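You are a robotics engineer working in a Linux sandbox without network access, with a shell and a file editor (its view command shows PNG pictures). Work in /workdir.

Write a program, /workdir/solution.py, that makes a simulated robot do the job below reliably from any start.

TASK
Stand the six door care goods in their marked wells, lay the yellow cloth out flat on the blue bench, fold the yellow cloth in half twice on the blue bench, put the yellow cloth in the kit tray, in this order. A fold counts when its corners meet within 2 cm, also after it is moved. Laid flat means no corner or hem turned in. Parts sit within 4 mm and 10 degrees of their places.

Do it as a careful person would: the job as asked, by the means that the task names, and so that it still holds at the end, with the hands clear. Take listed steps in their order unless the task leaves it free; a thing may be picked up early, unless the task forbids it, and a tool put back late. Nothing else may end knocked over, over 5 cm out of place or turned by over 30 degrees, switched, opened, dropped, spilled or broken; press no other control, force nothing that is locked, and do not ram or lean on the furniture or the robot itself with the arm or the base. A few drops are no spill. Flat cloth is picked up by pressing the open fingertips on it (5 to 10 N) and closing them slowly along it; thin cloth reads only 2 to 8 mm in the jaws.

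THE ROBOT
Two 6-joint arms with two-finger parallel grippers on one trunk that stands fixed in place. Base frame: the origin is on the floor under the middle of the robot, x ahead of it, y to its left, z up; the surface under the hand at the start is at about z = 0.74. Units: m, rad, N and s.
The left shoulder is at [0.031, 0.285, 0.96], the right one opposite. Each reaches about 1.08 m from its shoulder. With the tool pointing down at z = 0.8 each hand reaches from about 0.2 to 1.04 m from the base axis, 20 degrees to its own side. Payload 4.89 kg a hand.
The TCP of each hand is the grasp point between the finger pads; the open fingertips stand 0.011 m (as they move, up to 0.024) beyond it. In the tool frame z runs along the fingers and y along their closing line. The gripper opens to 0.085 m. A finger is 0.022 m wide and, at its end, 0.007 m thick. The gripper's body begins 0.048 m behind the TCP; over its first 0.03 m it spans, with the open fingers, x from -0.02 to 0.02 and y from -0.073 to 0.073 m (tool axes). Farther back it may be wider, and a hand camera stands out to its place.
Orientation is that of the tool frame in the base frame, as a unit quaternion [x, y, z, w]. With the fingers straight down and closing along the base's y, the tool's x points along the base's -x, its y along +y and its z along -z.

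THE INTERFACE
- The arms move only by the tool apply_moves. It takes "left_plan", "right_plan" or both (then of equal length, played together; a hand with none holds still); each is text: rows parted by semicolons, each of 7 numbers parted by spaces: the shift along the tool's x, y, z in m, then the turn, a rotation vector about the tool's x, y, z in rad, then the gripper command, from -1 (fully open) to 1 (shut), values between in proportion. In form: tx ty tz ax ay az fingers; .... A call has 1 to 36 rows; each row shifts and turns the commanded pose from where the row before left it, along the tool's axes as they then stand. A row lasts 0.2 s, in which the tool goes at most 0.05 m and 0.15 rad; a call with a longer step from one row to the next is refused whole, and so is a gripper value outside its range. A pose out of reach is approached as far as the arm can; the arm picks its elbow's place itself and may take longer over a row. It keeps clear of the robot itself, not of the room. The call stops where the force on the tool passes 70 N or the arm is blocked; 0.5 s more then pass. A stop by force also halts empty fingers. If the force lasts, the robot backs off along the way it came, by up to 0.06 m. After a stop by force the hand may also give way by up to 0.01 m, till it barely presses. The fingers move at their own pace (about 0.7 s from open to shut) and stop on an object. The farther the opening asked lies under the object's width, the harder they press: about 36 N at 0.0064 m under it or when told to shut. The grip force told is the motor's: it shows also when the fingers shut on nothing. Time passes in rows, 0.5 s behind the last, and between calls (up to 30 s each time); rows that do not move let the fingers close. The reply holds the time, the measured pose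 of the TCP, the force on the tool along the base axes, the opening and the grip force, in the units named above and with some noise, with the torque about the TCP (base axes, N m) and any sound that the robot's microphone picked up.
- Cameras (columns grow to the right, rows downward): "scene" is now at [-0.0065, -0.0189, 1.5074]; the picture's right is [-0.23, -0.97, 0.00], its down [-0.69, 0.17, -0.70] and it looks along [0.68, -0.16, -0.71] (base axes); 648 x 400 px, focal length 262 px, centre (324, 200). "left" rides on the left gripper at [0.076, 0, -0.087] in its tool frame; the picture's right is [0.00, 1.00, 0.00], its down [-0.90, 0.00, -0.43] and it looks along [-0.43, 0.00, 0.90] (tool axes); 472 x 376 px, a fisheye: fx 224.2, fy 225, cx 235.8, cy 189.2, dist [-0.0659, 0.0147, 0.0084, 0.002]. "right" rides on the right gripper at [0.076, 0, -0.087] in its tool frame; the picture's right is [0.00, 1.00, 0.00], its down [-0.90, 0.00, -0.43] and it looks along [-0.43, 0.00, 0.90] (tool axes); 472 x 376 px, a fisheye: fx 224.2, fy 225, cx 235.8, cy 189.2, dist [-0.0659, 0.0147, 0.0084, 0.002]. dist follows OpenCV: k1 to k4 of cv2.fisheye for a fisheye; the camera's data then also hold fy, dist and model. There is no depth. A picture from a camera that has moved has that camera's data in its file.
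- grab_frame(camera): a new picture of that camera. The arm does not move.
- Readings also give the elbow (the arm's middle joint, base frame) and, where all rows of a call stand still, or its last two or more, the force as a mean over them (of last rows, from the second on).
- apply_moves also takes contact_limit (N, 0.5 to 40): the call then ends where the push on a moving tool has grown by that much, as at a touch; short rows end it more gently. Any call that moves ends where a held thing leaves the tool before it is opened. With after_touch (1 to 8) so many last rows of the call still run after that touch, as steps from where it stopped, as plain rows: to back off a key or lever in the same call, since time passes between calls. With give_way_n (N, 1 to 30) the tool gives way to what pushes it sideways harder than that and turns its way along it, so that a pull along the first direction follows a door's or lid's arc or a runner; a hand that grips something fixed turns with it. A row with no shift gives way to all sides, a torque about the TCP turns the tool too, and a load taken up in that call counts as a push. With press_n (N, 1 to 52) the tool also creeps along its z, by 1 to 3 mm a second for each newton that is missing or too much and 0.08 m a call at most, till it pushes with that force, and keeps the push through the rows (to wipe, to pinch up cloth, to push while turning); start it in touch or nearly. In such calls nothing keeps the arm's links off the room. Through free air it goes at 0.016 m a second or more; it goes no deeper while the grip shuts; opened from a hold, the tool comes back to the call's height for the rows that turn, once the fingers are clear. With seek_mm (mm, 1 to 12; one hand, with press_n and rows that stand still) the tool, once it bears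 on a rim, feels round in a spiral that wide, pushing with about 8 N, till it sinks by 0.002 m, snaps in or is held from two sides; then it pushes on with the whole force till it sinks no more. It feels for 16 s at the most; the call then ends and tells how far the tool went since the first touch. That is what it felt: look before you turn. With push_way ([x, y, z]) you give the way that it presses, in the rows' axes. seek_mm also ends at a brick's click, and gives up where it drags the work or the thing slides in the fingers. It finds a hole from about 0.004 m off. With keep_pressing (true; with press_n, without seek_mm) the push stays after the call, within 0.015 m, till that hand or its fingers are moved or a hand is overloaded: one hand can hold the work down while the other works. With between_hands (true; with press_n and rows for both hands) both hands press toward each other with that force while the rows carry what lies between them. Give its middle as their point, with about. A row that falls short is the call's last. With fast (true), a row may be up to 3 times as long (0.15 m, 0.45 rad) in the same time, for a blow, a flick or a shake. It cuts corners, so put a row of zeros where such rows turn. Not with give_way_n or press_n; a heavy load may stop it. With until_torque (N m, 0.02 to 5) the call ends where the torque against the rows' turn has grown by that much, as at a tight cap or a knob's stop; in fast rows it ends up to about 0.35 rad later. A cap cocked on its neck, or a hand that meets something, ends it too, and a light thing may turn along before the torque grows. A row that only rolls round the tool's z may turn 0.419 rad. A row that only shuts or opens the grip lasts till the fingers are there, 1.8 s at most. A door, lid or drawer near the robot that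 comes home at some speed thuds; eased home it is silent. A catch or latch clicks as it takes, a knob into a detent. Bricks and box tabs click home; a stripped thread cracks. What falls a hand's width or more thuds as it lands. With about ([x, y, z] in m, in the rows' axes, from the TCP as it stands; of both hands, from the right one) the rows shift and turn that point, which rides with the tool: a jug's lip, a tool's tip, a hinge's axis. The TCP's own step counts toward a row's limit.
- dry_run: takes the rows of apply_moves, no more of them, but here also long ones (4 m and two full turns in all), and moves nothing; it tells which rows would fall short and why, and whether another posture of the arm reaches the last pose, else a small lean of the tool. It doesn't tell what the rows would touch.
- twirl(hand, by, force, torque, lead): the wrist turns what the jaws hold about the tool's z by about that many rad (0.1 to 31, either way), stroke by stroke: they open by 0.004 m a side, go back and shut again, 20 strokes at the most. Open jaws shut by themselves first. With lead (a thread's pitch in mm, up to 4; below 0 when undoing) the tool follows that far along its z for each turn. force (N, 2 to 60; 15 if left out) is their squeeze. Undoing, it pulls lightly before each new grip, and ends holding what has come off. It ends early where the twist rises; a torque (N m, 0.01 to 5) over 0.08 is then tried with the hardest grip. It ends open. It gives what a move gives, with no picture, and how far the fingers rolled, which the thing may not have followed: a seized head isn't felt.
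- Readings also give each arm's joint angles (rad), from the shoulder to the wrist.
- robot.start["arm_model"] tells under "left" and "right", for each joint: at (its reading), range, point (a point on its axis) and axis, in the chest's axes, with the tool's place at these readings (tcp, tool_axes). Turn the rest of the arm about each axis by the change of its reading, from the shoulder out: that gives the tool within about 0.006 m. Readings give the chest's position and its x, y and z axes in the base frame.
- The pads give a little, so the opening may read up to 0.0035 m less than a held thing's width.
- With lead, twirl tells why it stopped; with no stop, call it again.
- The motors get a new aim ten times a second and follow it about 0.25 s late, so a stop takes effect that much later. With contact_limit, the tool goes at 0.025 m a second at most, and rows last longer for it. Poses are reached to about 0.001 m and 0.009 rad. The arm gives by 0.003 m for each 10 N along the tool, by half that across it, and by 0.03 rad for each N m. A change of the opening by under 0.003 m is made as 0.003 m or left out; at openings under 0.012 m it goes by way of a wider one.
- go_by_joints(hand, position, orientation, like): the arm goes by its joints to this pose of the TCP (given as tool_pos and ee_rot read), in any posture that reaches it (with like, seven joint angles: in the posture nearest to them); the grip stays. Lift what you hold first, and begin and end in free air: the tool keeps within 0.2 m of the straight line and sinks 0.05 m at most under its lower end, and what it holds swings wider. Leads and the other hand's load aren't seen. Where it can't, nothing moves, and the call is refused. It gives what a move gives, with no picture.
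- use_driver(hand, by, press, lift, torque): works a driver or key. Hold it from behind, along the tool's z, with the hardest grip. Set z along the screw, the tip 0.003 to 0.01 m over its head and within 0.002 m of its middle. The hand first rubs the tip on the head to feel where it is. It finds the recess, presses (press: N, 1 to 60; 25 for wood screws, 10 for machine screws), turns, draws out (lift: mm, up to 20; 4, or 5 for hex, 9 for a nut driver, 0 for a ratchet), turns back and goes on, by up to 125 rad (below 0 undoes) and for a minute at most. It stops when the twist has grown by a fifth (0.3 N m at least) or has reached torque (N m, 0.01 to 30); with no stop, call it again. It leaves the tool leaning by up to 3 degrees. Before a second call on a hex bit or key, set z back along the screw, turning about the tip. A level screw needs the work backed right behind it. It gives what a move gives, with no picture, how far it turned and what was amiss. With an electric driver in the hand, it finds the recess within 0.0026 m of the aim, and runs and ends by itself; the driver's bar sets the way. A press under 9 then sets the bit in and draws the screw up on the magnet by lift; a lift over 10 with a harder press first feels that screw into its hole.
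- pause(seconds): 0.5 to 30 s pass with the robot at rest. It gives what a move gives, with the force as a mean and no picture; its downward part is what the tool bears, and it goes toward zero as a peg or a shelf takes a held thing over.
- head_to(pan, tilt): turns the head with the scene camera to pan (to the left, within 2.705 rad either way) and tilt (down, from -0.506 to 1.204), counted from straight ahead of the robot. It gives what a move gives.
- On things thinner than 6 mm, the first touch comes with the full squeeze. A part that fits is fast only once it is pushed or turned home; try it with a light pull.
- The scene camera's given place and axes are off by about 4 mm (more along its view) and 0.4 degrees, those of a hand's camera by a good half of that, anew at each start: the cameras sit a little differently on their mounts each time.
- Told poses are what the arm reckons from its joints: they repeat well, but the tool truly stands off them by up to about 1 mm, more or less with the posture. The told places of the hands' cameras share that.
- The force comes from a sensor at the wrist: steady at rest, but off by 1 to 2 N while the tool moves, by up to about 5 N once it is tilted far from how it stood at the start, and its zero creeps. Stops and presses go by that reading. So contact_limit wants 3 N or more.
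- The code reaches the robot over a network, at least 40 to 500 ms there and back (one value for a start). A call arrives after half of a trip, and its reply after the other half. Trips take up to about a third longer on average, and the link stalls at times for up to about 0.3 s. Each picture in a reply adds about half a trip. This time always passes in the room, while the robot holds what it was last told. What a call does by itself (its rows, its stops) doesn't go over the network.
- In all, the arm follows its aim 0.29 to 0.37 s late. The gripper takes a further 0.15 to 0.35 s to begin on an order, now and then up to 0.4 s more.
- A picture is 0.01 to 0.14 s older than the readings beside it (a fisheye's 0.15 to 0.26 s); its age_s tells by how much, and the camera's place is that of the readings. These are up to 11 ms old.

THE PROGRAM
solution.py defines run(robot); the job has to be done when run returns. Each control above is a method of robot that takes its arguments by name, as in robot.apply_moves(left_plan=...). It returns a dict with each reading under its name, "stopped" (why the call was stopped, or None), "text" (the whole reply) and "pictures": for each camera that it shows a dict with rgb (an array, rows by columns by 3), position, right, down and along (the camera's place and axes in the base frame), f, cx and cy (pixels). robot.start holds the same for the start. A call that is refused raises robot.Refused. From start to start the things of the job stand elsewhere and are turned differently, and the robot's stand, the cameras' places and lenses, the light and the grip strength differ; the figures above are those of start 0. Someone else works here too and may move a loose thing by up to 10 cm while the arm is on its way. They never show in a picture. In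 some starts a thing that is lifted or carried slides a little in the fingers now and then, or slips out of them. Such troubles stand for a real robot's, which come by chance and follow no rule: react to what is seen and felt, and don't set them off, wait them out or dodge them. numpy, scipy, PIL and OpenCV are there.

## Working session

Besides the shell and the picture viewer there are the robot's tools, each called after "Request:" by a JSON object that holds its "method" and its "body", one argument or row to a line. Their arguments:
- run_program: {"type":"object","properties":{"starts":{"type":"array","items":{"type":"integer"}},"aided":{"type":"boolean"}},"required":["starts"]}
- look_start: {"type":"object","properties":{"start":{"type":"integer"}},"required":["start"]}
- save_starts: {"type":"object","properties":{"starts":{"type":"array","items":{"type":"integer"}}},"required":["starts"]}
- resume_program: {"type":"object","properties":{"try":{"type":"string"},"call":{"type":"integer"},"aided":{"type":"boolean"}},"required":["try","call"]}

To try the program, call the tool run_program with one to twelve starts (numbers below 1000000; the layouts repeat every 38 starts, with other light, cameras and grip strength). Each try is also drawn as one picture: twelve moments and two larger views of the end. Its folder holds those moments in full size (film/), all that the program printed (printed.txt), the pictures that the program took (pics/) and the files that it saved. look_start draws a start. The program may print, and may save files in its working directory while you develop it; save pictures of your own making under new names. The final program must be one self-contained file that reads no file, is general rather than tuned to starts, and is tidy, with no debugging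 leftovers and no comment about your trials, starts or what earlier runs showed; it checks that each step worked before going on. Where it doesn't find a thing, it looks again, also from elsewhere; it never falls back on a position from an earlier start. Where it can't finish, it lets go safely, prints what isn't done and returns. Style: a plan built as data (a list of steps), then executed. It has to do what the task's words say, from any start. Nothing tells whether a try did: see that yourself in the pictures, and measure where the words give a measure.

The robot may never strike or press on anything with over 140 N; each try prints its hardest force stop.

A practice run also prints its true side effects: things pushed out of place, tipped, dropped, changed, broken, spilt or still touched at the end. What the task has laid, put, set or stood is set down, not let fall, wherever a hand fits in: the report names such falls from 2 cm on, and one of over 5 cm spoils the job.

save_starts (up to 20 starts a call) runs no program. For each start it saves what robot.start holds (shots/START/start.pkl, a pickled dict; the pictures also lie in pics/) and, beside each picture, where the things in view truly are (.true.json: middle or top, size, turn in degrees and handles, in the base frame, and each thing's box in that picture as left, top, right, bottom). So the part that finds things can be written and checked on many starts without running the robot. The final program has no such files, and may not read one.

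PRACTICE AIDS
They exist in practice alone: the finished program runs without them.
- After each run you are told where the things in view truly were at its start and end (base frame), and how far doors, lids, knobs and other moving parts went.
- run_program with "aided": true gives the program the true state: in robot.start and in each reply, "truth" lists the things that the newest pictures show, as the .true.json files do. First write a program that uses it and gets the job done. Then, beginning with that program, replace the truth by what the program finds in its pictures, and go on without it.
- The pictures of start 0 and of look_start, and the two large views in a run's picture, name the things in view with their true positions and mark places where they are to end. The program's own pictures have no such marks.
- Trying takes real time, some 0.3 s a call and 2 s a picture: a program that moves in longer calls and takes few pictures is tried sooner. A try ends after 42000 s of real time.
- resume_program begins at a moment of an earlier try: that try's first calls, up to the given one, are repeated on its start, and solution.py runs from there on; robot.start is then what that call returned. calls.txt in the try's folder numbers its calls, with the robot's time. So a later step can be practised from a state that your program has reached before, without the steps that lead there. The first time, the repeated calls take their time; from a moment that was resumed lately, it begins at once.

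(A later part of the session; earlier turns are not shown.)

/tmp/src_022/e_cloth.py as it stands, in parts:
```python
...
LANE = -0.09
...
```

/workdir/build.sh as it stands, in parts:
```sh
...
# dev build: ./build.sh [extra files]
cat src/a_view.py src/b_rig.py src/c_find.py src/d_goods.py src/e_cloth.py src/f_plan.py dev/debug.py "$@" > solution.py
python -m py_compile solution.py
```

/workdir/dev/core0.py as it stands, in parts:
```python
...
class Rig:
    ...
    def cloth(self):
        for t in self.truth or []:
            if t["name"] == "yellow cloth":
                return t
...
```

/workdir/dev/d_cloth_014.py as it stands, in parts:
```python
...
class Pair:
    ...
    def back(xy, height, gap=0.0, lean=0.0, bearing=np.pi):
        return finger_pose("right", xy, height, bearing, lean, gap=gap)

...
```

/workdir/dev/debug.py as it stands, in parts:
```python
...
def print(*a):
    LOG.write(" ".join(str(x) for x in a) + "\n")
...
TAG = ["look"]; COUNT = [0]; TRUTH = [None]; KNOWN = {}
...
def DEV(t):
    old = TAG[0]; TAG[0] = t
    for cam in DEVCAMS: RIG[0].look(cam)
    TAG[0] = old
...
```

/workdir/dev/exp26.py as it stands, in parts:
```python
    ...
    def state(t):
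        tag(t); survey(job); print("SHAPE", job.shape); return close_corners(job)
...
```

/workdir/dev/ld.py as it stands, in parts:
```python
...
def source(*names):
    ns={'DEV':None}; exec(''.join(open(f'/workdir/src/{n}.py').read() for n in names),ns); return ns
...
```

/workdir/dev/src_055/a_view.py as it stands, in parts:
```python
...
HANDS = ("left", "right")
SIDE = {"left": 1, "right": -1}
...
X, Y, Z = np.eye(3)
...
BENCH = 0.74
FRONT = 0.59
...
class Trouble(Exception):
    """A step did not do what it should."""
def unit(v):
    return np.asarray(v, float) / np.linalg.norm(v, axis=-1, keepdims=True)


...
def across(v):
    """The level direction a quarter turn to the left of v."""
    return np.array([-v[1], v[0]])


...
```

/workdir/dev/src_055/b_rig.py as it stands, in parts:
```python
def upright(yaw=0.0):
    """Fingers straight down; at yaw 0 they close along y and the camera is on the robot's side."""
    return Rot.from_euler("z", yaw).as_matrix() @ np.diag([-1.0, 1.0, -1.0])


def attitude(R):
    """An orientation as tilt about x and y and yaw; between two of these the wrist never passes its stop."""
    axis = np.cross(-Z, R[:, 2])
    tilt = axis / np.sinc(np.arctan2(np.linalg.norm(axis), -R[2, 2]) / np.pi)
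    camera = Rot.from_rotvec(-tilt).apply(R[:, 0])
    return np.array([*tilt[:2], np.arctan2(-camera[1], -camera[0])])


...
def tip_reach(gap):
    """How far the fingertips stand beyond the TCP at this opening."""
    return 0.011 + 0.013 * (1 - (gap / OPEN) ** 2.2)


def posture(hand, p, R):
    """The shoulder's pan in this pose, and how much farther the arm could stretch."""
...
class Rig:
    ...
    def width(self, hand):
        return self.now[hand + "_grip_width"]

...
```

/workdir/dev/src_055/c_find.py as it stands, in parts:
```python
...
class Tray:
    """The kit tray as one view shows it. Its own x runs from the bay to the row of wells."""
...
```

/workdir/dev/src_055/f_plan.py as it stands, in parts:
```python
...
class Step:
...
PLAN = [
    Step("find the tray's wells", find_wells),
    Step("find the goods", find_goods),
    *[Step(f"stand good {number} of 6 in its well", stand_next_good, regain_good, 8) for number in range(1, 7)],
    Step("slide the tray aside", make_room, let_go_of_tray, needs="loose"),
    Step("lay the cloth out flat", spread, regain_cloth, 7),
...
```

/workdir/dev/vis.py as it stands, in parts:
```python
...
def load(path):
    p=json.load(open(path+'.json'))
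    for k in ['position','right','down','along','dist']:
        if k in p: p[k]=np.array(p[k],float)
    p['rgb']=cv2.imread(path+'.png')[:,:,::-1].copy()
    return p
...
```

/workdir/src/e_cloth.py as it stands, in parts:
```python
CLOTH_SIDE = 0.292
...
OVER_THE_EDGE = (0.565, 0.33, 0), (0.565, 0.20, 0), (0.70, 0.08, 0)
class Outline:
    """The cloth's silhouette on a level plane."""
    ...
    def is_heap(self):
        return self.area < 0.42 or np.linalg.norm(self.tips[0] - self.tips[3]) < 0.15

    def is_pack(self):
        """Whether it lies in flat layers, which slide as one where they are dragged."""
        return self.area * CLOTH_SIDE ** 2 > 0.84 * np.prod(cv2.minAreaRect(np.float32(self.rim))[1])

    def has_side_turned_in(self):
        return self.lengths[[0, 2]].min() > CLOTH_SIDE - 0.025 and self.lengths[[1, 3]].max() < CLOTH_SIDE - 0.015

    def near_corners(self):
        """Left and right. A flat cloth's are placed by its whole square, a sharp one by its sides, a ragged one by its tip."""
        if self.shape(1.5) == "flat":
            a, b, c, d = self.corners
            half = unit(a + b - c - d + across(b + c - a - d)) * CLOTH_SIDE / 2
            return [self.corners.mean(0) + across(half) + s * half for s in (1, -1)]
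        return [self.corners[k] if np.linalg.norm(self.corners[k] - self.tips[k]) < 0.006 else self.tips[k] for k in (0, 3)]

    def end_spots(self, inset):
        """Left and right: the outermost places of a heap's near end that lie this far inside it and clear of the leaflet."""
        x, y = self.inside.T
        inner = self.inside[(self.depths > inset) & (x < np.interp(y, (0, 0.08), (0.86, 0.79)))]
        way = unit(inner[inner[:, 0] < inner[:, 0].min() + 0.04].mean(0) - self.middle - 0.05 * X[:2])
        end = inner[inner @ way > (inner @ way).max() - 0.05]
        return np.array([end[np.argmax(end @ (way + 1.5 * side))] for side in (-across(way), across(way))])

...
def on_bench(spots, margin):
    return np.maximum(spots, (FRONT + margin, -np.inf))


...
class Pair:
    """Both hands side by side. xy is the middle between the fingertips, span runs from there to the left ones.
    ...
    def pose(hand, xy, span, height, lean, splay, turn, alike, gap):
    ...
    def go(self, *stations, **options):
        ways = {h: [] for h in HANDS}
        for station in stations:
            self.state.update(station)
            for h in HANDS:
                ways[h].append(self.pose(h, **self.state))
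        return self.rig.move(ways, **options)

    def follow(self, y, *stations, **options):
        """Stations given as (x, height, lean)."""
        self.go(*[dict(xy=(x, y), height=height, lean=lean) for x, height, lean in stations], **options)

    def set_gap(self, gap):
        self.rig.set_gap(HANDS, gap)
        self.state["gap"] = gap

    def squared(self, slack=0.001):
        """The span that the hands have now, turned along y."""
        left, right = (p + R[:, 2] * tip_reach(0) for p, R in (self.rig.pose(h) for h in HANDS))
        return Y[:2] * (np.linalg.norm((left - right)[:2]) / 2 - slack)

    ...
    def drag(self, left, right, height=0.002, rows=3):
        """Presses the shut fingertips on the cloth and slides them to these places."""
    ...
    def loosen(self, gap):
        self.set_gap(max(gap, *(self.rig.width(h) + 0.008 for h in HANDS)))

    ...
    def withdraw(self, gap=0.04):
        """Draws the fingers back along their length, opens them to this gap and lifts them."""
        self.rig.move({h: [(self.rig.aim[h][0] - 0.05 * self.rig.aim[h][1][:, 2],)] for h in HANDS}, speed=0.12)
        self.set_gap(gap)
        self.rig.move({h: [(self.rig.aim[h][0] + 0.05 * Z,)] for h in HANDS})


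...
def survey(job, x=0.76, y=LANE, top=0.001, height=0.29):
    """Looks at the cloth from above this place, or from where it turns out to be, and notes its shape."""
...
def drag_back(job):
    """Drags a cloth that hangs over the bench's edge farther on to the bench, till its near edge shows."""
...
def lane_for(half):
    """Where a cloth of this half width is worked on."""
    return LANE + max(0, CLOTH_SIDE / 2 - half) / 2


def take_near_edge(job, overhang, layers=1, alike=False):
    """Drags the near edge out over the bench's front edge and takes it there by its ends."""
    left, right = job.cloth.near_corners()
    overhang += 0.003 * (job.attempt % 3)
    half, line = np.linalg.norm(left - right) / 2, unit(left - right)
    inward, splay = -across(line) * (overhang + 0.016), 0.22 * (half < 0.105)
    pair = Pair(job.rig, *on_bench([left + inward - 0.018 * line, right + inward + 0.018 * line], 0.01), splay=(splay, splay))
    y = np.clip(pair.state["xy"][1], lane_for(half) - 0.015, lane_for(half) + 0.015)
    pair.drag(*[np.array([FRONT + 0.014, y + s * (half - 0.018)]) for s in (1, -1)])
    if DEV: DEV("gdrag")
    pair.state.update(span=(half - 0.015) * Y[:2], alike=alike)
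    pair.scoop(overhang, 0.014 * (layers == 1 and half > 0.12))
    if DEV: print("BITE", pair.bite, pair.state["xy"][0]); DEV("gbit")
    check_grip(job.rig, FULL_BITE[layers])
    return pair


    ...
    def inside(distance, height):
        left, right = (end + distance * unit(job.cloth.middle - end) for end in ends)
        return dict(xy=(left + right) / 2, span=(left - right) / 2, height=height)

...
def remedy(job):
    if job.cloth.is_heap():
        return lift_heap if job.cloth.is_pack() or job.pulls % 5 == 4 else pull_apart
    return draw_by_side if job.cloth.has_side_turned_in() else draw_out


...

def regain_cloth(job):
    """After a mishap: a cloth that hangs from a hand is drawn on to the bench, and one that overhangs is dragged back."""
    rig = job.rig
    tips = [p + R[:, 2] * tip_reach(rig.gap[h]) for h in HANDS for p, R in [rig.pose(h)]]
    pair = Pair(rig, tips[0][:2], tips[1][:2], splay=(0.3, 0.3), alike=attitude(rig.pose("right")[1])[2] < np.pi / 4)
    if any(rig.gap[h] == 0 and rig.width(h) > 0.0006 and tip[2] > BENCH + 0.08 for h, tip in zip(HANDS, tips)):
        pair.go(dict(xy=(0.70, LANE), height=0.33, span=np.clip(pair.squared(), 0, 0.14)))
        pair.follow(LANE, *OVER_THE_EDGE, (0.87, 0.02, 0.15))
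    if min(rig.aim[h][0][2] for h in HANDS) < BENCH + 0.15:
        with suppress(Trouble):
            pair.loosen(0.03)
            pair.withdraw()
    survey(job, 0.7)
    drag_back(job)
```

```bash
cd /workdir; export OMP_NUM_THREADS=1; python - <<'E'
import sys,numpy as np
sys.path.insert(0,'dev'); from ld import source
S=type('S',(),source('a_view','b_rig','c_find','d_goods','e_cloth'))
for h,s in (('left',1),('right',-1)):
  for x in (.70,.74,.78):
    print(h,x,[round(S.posture(h,[x,-.09-s*d,.74+.36+.024],S.upright(-s*np.pi/2))[1],3) for d in (0,.06,.1,.14)])
print(S.Tray.HALF,S.Tray.BAY)
E
grep -h "THING.*tray" runs/056_start764/log.txt runs/056_start825/log.txt | head; grep -n "FORCED slip" -B8 -A14 runs/056_start764/log.txt | cut -c1-220
```

```text
left 0.7 [np.float64(0.001), np.float64(-0.033), np.float64(-0.057), np.float64(-0.083)]
left 0.74 [np.float64(-0.027), np.float64(-0.06), np.float64(-0.084), np.float64(-0.108)]
left 0.78 [np.float64(-0.056), np.float64(-0.088), np.float64(-0.111), np.float64(-0.135)]
right 0.7 [np.float64(0.086), np.float64(0.061), np.float64(0.042), np.float64(0.022)]
right 0.74 [np.float64(0.055), np.float64(0.031), np.float64(0.013), np.float64(-0.006)]
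right 0.78 [np.float64(0.024), np.float64(0.001), np.float64(-0.017), np.float64(-0.036)]
[0.135 0.113] (-0.033, 0.0)
THING wells kit tray [0.795, -0.33, 0.755] yaw -90.0 tilt 0
THING room kit tray [0.794, -0.43, 0.755] yaw -90.0 tilt 0
THING wells kit tray [0.795, -0.33, 0.755] yaw -90.0 tilt 0
THING room kit tray [0.796, -0.431, 0.755] yaw -90.0 tilt 0
98-  t=140.3 l [0.5657 0.0114 0.7598] e0.0 w=0.0059 g=0.1 F=[-0.6, 1.7, 2.1] r [ 0.5654 -0.2193  0.7607] e0.0 w=0.0059 g=0.2 F=[-1.7, 1.5, 0.5]   (6s)
99-  t=142.1 l [0.5649 0.0253 0.7606] e0.4 w=0.0059 g=0.0 F=[0.2, 0.6, 2.1] r [ 0.5645 -0.2341  0.7595] e0.9 w=0.0059 g=0.0 F=[-1.9, 2.0, -0.8]   (5s)
100-  t=143.9 l [0.5649 0.0253 0.7606] e0.0 w=0.0017 g=31.6 F=[0.2, 0.7, 2.1] r [ 0.5645 -0.2341  0.7595] e0.0 w=0.0017 g=31.6 F=[-1.8, 2.0, -0.5]   (5s)
101-BITE 0.008859412086189223 0.5868594120861892
102-CLOTH gbit [[0.795, 0.049, 0.743], [0.791, -0.244, 0.743], [0.578, -0.249, 0.754], [0.575, 0.041, 0.756]] 0.757 0.85
103-  t=148.2 l [0.7004 0.0411 1.0934] e1.7 w=0.0017 g=31.2 F=[-0.8, -0.7, -0.2] r [ 0.6996 -0.2189  1.0949] e1.2 w=0.0017 g=31.7 F=[-0.1, -0.1, -0.8]   (15s)
104-  t=149.9 r [ 0.6995 -0.2189  1.0945] e0.4 w=0.0297 g=0.1 F=[0.2, -0.2, -0.9]   (6s)
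105-  t=151.7 r [ 0.6995 -0.2189  1.0946] e0.1 w=0.0000 g=25.2 F=[0.0, -0.2, -0.7]   (7s)
106:lay the cloth out flat: FORCED slip
107-== spread
108-  t=153.3 l [0.7009 0.0462 1.0933] e1.0 w=0.0017 g=31.8 F=[0.0, -1.7, -0.2] r [ 0.7    -0.2268  1.093 ] e0.6 w=0.0000 g=26.3 F=[-0.5, -0.9, -0.3]   (6s)
109-  t=157.7 l [0.8645 0.0461 0.7818] e2.3 w=0.0017 g=31.9 F=[-0.8, -1.4, 0.1] r [ 0.8658 -0.2263  0.7821] e1.0 w=0.0000 g=25.3 F=[-1.2, -0.3, 0.3]   (28s)
110-  t=159.7 l [0.8643 0.046  0.7819] e0.2 w=0.0304 g=0.1 F=[-1.2, -1.9, 0.0] r [ 0.8665 -0.2256  0.7826] e1.1 w=0.0300 g=0.1 F=[-0.7, -0.4, -0.5]   (7s)
111-  t=161.3 l [0.8573 0.0606 0.8289] e0.4 w=0.0304 g=0.0 F=[-0.3, -1.3, -0.2] r [ 0.8593 -0.2401  0.83  ] e0.4 w=0.0300 g=0.0 F=[-0.9, -0.9, -1.3]   (1s)
112-  t=162.9 l [0.8572 0.0606 0.829 ] e0.1 w=0.0403 g=0.1 F=[-0.3, -1.6, 0.2] r [ 0.8593 -0.2401  0.8301] e0.1 w=0.0399 g=0.0 F=[-0.9, -0.4, -1.1]   (1s)
113-  t=164.3 l [0.8572 0.0605 0.8788] e0.2 w=0.0403 g=0.1 F=[0.2, -1.3, 0.1] r [ 0.8592 -0.2401  0.8797] e0.4 w=0.0399 g=0.1 F=[-0.5, -0.3, -0.8]   (1s)
114-  t=166.6 l [0.5998 0.1791 0.9603] e1.0 w=0.0502 g=0.1 F=[-0.4, -1.7, 0.1] r [ 0.6999 -0.0901  1.0306] e0.6 w=0.0851 g=0.0 F=[0.8, 0.1, -0.2]   (2s)
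115-CLOTH spread [[0.595, 0.065, 0.742], [0.564, -0.062, 0.664], [0.685, 0.154, 0.741], [0.878, 0.048, 0.741]] 0.765 0.43
116-OUTLINE area 0.393 len [0.3281 0.0309 0.2759 0.2013] blunt [0.0485 0.0011 0.001  0.0059] waves [0.0273 0.0033 0.0681 0.0934] corners [[0.574, 0.168], [0.877, 0.041], [0.87, 0.011], [0.598, -0.032]]
117-== gback
118-  t=170.2 l [0.7157 0.107  0.8929] e0.6 w=0.0000 g=23.3 F=[-0.3, -1.2, -0.3] r [ 0.7159 -0.0021  0.893 ] e0.6 w=0.0000 g=25.9 F=[0.1, -1.4, -0.3]   (2s)
119-  t=172.0 l [0.7164 0.1063 0.7928] e0.5 w=0.0000 g=23.5 F=[-0.2, -2.6, 0.7] r [ 0.7159 -0.0012  0.7929] e0.4 w=0.0000 g=25.7 F=[-0.4, -1.2, 0.0]   (2s)
120-  t=173.4 l [0.7161 0.1063 0.7667] e1.6 w=0.0000 g=22.8 F=[-0.4, -2.1, 2.7] r [ 0.7168 -0.0015  0.7674] e2.4 w=0.0000 g=25.8 F=[-0.3, -0.8, 4.8]   (5s)
```

```bash
cd /workdir; export OMP_NUM_THREADS=1; cat dev/over.py | head -40; python - <<'E'
import pickle,numpy as np,sys
sys.path.insert(0,'dev')
D=pickle.load(open('dev/outl.pkl','rb'))
print(type(D),len(D)); k=list(D)[0] if isinstance(D,dict) else D[0]; print(k if isinstance(D,dict) else [type(x) for x in k])
if isinstance(D,dict): print(type(D[k]), D[k].keys() if hasattr(D[k],'keys') else '')
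E
```

```text
# over.py : outlines of all wide surveys of the unaided runs -> dev/outl.pkl; how far they reach over the front edge
import sys,glob,json,pickle,numpy as np,cv2
from multiprocessing import Pool
sys.path.insert(0,'/workdir'); import solution as S
def one(d):
    out=[]
    for f in sorted(glob.glob(d+'/pics/*_right.json'),key=lambda f:int(f.split('/')[-1].split('_')[0])):
        p=json.load(open(f)); z=p['position'][2]
        if abs(p['right'][0]+1)>.02 or abs(z-1.117)>.006: continue
        p['rgb']=cv2.imread(f[:-4]+'png')[...,::-1]
        try: o=S.Outline(S.View(p),.741,least=.08)
        except S.Trouble: continue
        out.append((d.split('/')[-1],f.split('/')[-1][:3],f,{k:(np.float32(v) if k in('inside','depths') else v) for k,v in o.__dict__.items()},o.shape(1.5),p['position'][0]))
    return out
with Pool(4) as P: R=sum(P.map(one,sorted(glob.glob('/workdir/runs/049_start*')+glob.glob('/workdir/runs/05[345]_start*'))),[])
pickle.dump(R,open('/workdir/dev/outl.pkl','wb'))
import collections
H=collections.defaultdict(list)
for d,n,f,o,sh,cx in R:
    x=o['inside'][:,0]; m=round((x.min()-.59)*1000)
    if m<5: H[m].append(f"{d[-3:]}/{n}{sh[0]}")
for m in sorted(H): print(m,*H[m])
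<class 'list'> 402
[<class 'str'>, <class 'str'>, <class 'str'>, <class 'dict'>, <class 'str'>, <class 'float'>]
```

```bash
cd /workdir; export OMP_NUM_THREADS=1; python - <<'E'
import pickle,numpy as np,sys
sys.path.insert(0,'dev'); from ld import source
S=type('S',(),source('a_view','b_rig','c_find','d_goods','e_cloth'))
D=pickle.load(open('dev/outl.pkl','rb'))
H=[];off=[];side=[]
for d,n,f,o,sh,cx in D:
    c=S.Outline.__new__(S.Outline); c.__dict__.update(o)
    near=np.linalg.norm(c.tips[0]-c.tips[3])
    if c.is_heap() and sh=='loose': H.append((round(c.area,2),round(near,2),d[-3:]+'/'+n))
    elif sh=='loose':
        l,r=c.near_corners(); line=S.unit(l-r); inw=-S.across(line)*.038
        dep=[]
        for p in (l+inw-.018*line,r+inw+.018*line):
            k=np.argmin(np.linalg.norm(c.inside-p,axis=1)); dep.append(round(float(c.depths[k] if np.linalg.norm(c.inside[k]-p)<.001 else -np.linalg.norm(c.inside[k]-p))*1000))
        if min(dep)<6: off.append((d[-3:]+'/'+n,dep,round(c.area,2)))
        if c.has_side_turned_in(): side.append((d[-3:]+'/'+n,round(c.area,2),c.corners[2].round(2).tolist()))
print(sorted(H,key=lambda h:h[1])); print(len(off),off); print(side)
E
```

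```text
[(0.16, np.float64(0.04), '177/514'), (0.28, np.float64(0.07), '136/330'), (0.25, np.float64(0.07), '166/317'), (0.29, np.float64(0.07), '167/370'), (0.28, np.float64(0.07), '174/350'), (0.29, np.float64(0.08), '134/312'), (0.25, np.float64(0.08), '140/335'), (0.29, np.float64(0.08), '146/374'), (0.27, np.float64(0.08), '148/337'), (0.3, np.float64(0.08), '151/343'), (0.27, np.float64(0.08), '152/401'), (0.24, np.float64(0.08), '153/319'), (0.32, np.float64(0.08), '154/323'), (0.26, np.float64(0.08), '161/318'), (0.26, np.float64(0.08), '164/324'), (0.28, np.float64(0.08), '168/337'), (0.3, np.float64(0.08), '171/392'), (0.28, np.float64(0.08), '172/344'), (0.25, np.float64(0.08), '178/306'), (0.28, np.float64(0.09), '142/341'), (0.3, np.float64(0.09), '143/331'), (0.32, np.float64(0.09), '144/321'), (0.37, np.float64(0.09), '156/355'), (0.31, np.float64(0.09), '157/343'), (0.3, np.float64(0.09), '160/341'), (0.32, np.float64(0.09), '162/320'), (0.33, np.float64(0.09), '163/310'), (0.25, np.float64(0.09), '165/333'), (0.31, np.float64(0.09), '170/323'), (0.28, np.float64(0.09), '180/356'), (0.31, np.float64(0.09), '208/320'), (0.31, np.float64(0.09), '246/337'), (0.29, np.float64(0.1), '145/375'), (0.38, np.float64(0.1), '148/574'), (0.46, np.float64(0.11), '170/693'), (0.3, np.float64(0.12), '150/384'), (0.45, np.float64(0.12), '170/727'), (0.45, np.float64(0.12), '170/730'), (0.34, np.float64(0.12), '177/382'), (0.34, np.float64(0.12), '177/385'), (0.52, np.float64(0.13), '141/627'), (0.5, np.float64(0.13), '148/474'), (0.36, np.float64(0.13), '160/455'), (0.47, np.float64(0.13), '170/706'), (0.47, np.float64(0.13), '170/712'), (0.41, np.float64(0.13), '176/363'), (0.28, np.float64(0.14), '139/366'), (0.53, np.float64(0.14), '141/609'), (0.53, np.float64(0.14),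 '141/615'), (0.52, np.float64(0.14), '141/640'), (0.5, np.float64(0.14), '148/465'), (0.5, np.float64(0.14), '148/468'), (0.46, np.float64(0.14), '148/506'), (0.47, np.float64(0.14), '148/518'), (0.27, np.float64(0.14), '169/330'), (0.35, np.float64(0.14), '170/681'), (0.47, np.float64(0.14), '170/709'), (0.45, np.float64(0.14), '170/746'), (0.28, np.float64(0.14), '177/344'), (0.32, np.float64(0.15), '141/320'), (0.42, np.float64(0.15), '160/443'), (0.31, np.float64(0.15), '179/318'), (0.41, np.float64(0.16), '160/426'), (0.41, np.float64(0.16), '160/436'), (0.35, np.float64(0.16), '160/468'), (0.34, np.float64(0.16), '173/318'), (0.27, np.float64(0.17), '138/352'), (0.32, np.float64(0.17), '158/318'), (0.34, np.float64(0.17), '159/309'), (0.27, np.float64(0.17), '176/350'), (0.31, np.float64(0.18), '147/324'), (0.32, np.float64(0.18), '155/296'), (0.31, np.float64(0.18), '175/337'), (0.3, np.float64(0.18), '213/348'), (0.38, np.float64(0.19), '148/587'), (0.38, np.float64(0.19), '148/590'), (0.38, np.float64(0.19), '148/593'), (0.29, np.float64(0.19), '149/338'), (0.38, np.float64(0.19), '160/480'), (0.39, np.float64(0.19), '160/483'), (0.38, np.float64(0.19), '160/486'), (0.39, np.float64(0.24), '148/562'), (0.37, np.float64(0.26), '177/445'), (0.36, np.float64(0.26), '177/448'), (0.41, np.float64(0.28), '160/527'), (0.41, np.float64(0.28), '160/530')]
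17 [('140/348', [-4, 15], 0.57), ('150/396', [32, 3], 0.57), ('152/414', [9, 1], 0.58), ('156/368', [27, 4], 0.7), ('158/331', [28, 1], 0.67), ('162/333', [29, -4], 0.63), ('163/322', [18, 1], 0.64), ('166/330', [12, -2], 0.54), ('168/349', [22, 3], 0.56), ('171/405', [15, 1], 0.61), ('177/421', [8, -1], 0.51), ('177/425', [8, -2], 0.51), ('180/369', [18, 5], 0.56), ('246/393', [21, 3], 0.59), ('246/396', [21, 3], 0.59), ('246/423', [19, 2], 0.48), ('246/426', [20, 2], 0.48)]
[('141/652', 0.54, [0.91, -0.13]), ('141/655', 0.54, [0.91, -0.13]), ('141/658', 0.53, [0.91, -0.13]), ('148/539', 0.5, [0.91, -0.15]), ('148/542', 0.5, [0.91, -0.15]), ('148/545', 0.5, [0.91, -0.15]), ('148/625', 0.84, [0.92, -0.22])]
```

```bash
cd /workdir; cp -r src dev/src_056; python - <<'E'
p='src/e_cloth.py'; s=open(p).read()
def rep(a,b):
    global s
    assert s.count(a)==1,a
    s=s.replace(a,b)
rep('''        return self.area < 0.42 or np.linalg.norm(self.tips[0] - self.tips[3]) < 0.15
''','''        return np.linalg.norm(self.tips[0] - self.tips[3]) < (0.23 if self.area < 0.42 else 0.15)
''')
rep('''    def end_spots(self, inset):
''','''    def inset(self, start, way, most):
        """How far a finger has to go this way from the start to stand well on the cloth."""
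        well_on = self.inside[self.depths > 0.006]
        return next((far for far in np.arange(0.018, most, 0.004)
                     if np.linalg.norm(well_on - start - far * way, axis=1).min() < self.STEP), 0.018)

    def end_spots(self, inset):
''')
rep('''    pair = Pair(job.rig, *on_bench([left + inward - 0.018 * line, right + inward + 0.018 * line], 0.01), splay=(splay, splay))
    y = np.clip(pair.state["xy"][1], lane_for(half) - 0.015, lane_for(half) + 0.015)
    pair.drag(*[np.array([FRONT + 0.014, y + s * (half - 0.018)]) for s in (1, -1)])
    if DEV: DEV("gdrag")
    pair.state.update(span=(half - 0.015) * Y[:2], alike=alike)
''','''    middle, most = (left + right) / 2 + inward, min(half - 0.05, 0.1)
    offsets = [s * (half - job.cloth.inset(middle + s * half * line, -s * line, most)) for s in (1, -1)]
    pair = Pair(job.rig, *on_bench([middle + offset * line for offset in offsets], 0.01), splay=(splay, splay))
    goal = np.array([FRONT + 0.014, np.clip(middle[1], lane_for(half) - 0.015, lane_for(half) + 0.015)])
    pair.drag(*[goal + offset * Y[:2] for offset in offsets])
    if DEV: print("INSETS", np.round(half - np.abs(offsets), 3), "half", round(half, 3)); DEV("gdrag")
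    pair.state.update(xy=goal, span=(half - 0.015) * Y[:2], alike=alike)
''')
rep('''        return self.lengths[[0, 2]].min() > CLOTH_SIDE - 0.025 and self.lengths[[1, 3]].max() < CLOTH_SIDE - 0.015
''','''        return self.lengths[[0, 2]].min() > CLOTH_SIDE - 0.025 and self.lengths[[1, 3]].max() < CLOTH_SIDE - 0.015
''')
rep('''        return lift_heap if job.cloth.is_pack() or job.pulls % 5 == 4 else pull_apart
    return draw_by_side if job.cloth.has_side_turned_in() else draw_out
''','''        return lift_heap if job.cloth.is_pack() or job.pulls % 3 == 2 else pull_apart
    side_in_reach = np.all(job.cloth.corners[2] < (0.93, LANE))
    return draw_by_side if job.cloth.has_side_turned_in() and side_in_reach else draw_out
''')
a=s.index('def regain_cloth(job):')
s=s[:a]+'''def lay_along_front(pair, side):
    """Lays a cloth that hangs from the hand on this side alone along the bench's front, where both can take its long edge."""
    pair.go(dict(xy=(0.74, LANE + 0.05 - 0.26 * side), span=0.11 * Y[:2], lean=0.45, splay=(0.45, 0.45)))
    pair.go(dict(xy=(FRONT + 0.025, LANE + 0.05 + 0.08 * side), height=0.025, lean=0.3, splay=(0.2, 0.2)), speed=0.15)


def regain_cloth(job):
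    """After a mishap: a cloth that still hangs from the hands is laid on the bench, and one that overhangs is dragged back."""
    rig = job.rig
    tips = [p + R[:, 2] * tip_reach(rig.gap[h]) for h in HANDS for p, R in [rig.pose(h)]]
    pair = Pair(rig, tips[0][:2], tips[1][:2], splay=(0.3, 0.3), alike=attitude(rig.pose("right")[1])[2] < np.pi / 4)
    holding = [h for h, tip in zip(HANDS, tips) if rig.gap[h] == 0 and rig.width(h) > 0.0006 and tip[2] > BENCH + 0.08]
    if holding:
        pair.go(dict(xy=(0.70, LANE), height=0.33, span=np.clip(pair.squared(), 0, 0.14)))
        if len(holding) == 1:
            lay_along_front(pair, SIDE[holding[0]])
        else:
            pair.follow(LANE, *OVER_THE_EDGE, (0.87, 0.02, 0.15))
    if min(rig.aim[h][0][2] for h in HANDS) < BENCH + 0.15:
        with suppress(Trouble):
            pair.loosen(0.03)
            pair.withdraw()
    survey(job, 0.7)
    drag_back(job)
'''
open(p,'w').write(s)
E
cat > dev/exp35.py <<'E'


# forced one-hand slips, one after the other; ends when the last one is mended
def PEEK(t): pass
FAULT = {}
_check, _first = check_grip, first_fold
class Done(Exception): pass
def check_grip(rig, least=0.0006):
    _check(rig, least)
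    if FAULT.get("list") and TAG[0] == FAULT["list"][0][0] and rig.aim["left"][0][2] > BENCH + 0.17:
        stage, hand = FAULT["list"].pop(0)
        rig.set_gap([hand], 0.03); rig.set_gap([hand], 0.0)
        raise Trouble(f"FORCED slip {stage} {hand}")
def first_fold(job):
    if not FAULT:
        rng = np.random.default_rng(int(abs(job.rig.robot.start["right_tool_pos"][0] * 1e4 + job.tray.middle[0] * 1e6)))
        first = int(rng.integers(2))
        FAULT["list"] = [("gf1", HANDS[first]), (str(rng.choice(["gf1", "gf1", "gturn", "gf2", "gstow"])), HANDS[1 - first])]
        print("FAULTS", FAULT)
    if not FAULT["list"]: raise Done()
    _first(job)
PLAN[:] = [Step(s.name, first_fold, s.recover, s.tries, s.needs) if s.act is _first else s for s in PLAN]
del PLAN[1:8]
E
./build.sh dev/exp35.py; export OMP_NUM_THREADS=1; python - <<'E'
import sys,numpy as np
sys.path.insert(0,'dev'); from ld import source
S=type('S',(),source('a_view','b_rig','c_find','d_goods','e_cloth'))
for side in (1,-1):
  for st in (dict(xy=(0.74, S.LANE + 0.05 - 0.26 * side),height=.33, lean=0.45, splay=(0.45, 0.45)),dict(xy=(S.FRONT + 0.025, S.LANE + 0.05 + 0.08 * side), height=0.025, lean=0.3, splay=(0.2, 0.2))):
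    for alike in (False,True):
      print(side,alike,[(np.round(p,3).tolist(),round(float(S.posture(h,p,R)[1]),3)) for h in S.HANDS for p,R,g in [S.Pair.pose(h,span=.11*S.Y[:2],turn=0,alike=alike,gap=0,**st)]])
E
```

```text
1 False [([0.731, -0.18, 1.089], 0.1), ([0.731, -0.42, 1.089], 0.255)]
1 True [([0.731, -0.18, 1.089], 0.1), ([0.731, -0.42, 1.089], 0.255)]
1 False [([0.608, 0.155, 0.787], 0.403), ([0.608, -0.075, 0.787], 0.364)]
1 True [([0.608, 0.155, 0.787], 0.403), ([0.608, -0.075, 0.787], 0.364)]
-1 False [([0.731, 0.34, 1.089], 0.265), ([0.731, 0.1, 1.089], 0.146)]
-1 True [([0.731, 0.34, 1.089], 0.265), ([0.731, 0.1, 1.089], 0.146)]
-1 False [([0.608, -0.005, 0.787], 0.316), ([0.608, -0.235, 0.787], 0.432)]
-1 True [([0.608, -0.005, 0.787], 0.316), ([0.608, -0.235, 0.787], 0.432)]
```

```bash
cd /workdir; sed -i 's/pair.go(dict(xy=(0.74, LANE + 0.05 - 0.26 \* side)/pair.go(dict(xy=(0.78, LANE + 0.05 - 0.26 * side)/' src/e_cloth.py; grep -n "0.26 \* side" src/e_cloth.py; ./build.sh dev/exp35.py
```

```text
562:    pair.go(dict(xy=(0.78, LANE + 0.05 - 0.26 * side), span=0.11 * Y[:2], lean=0.45, splay=(0.45, 0.45)))
```

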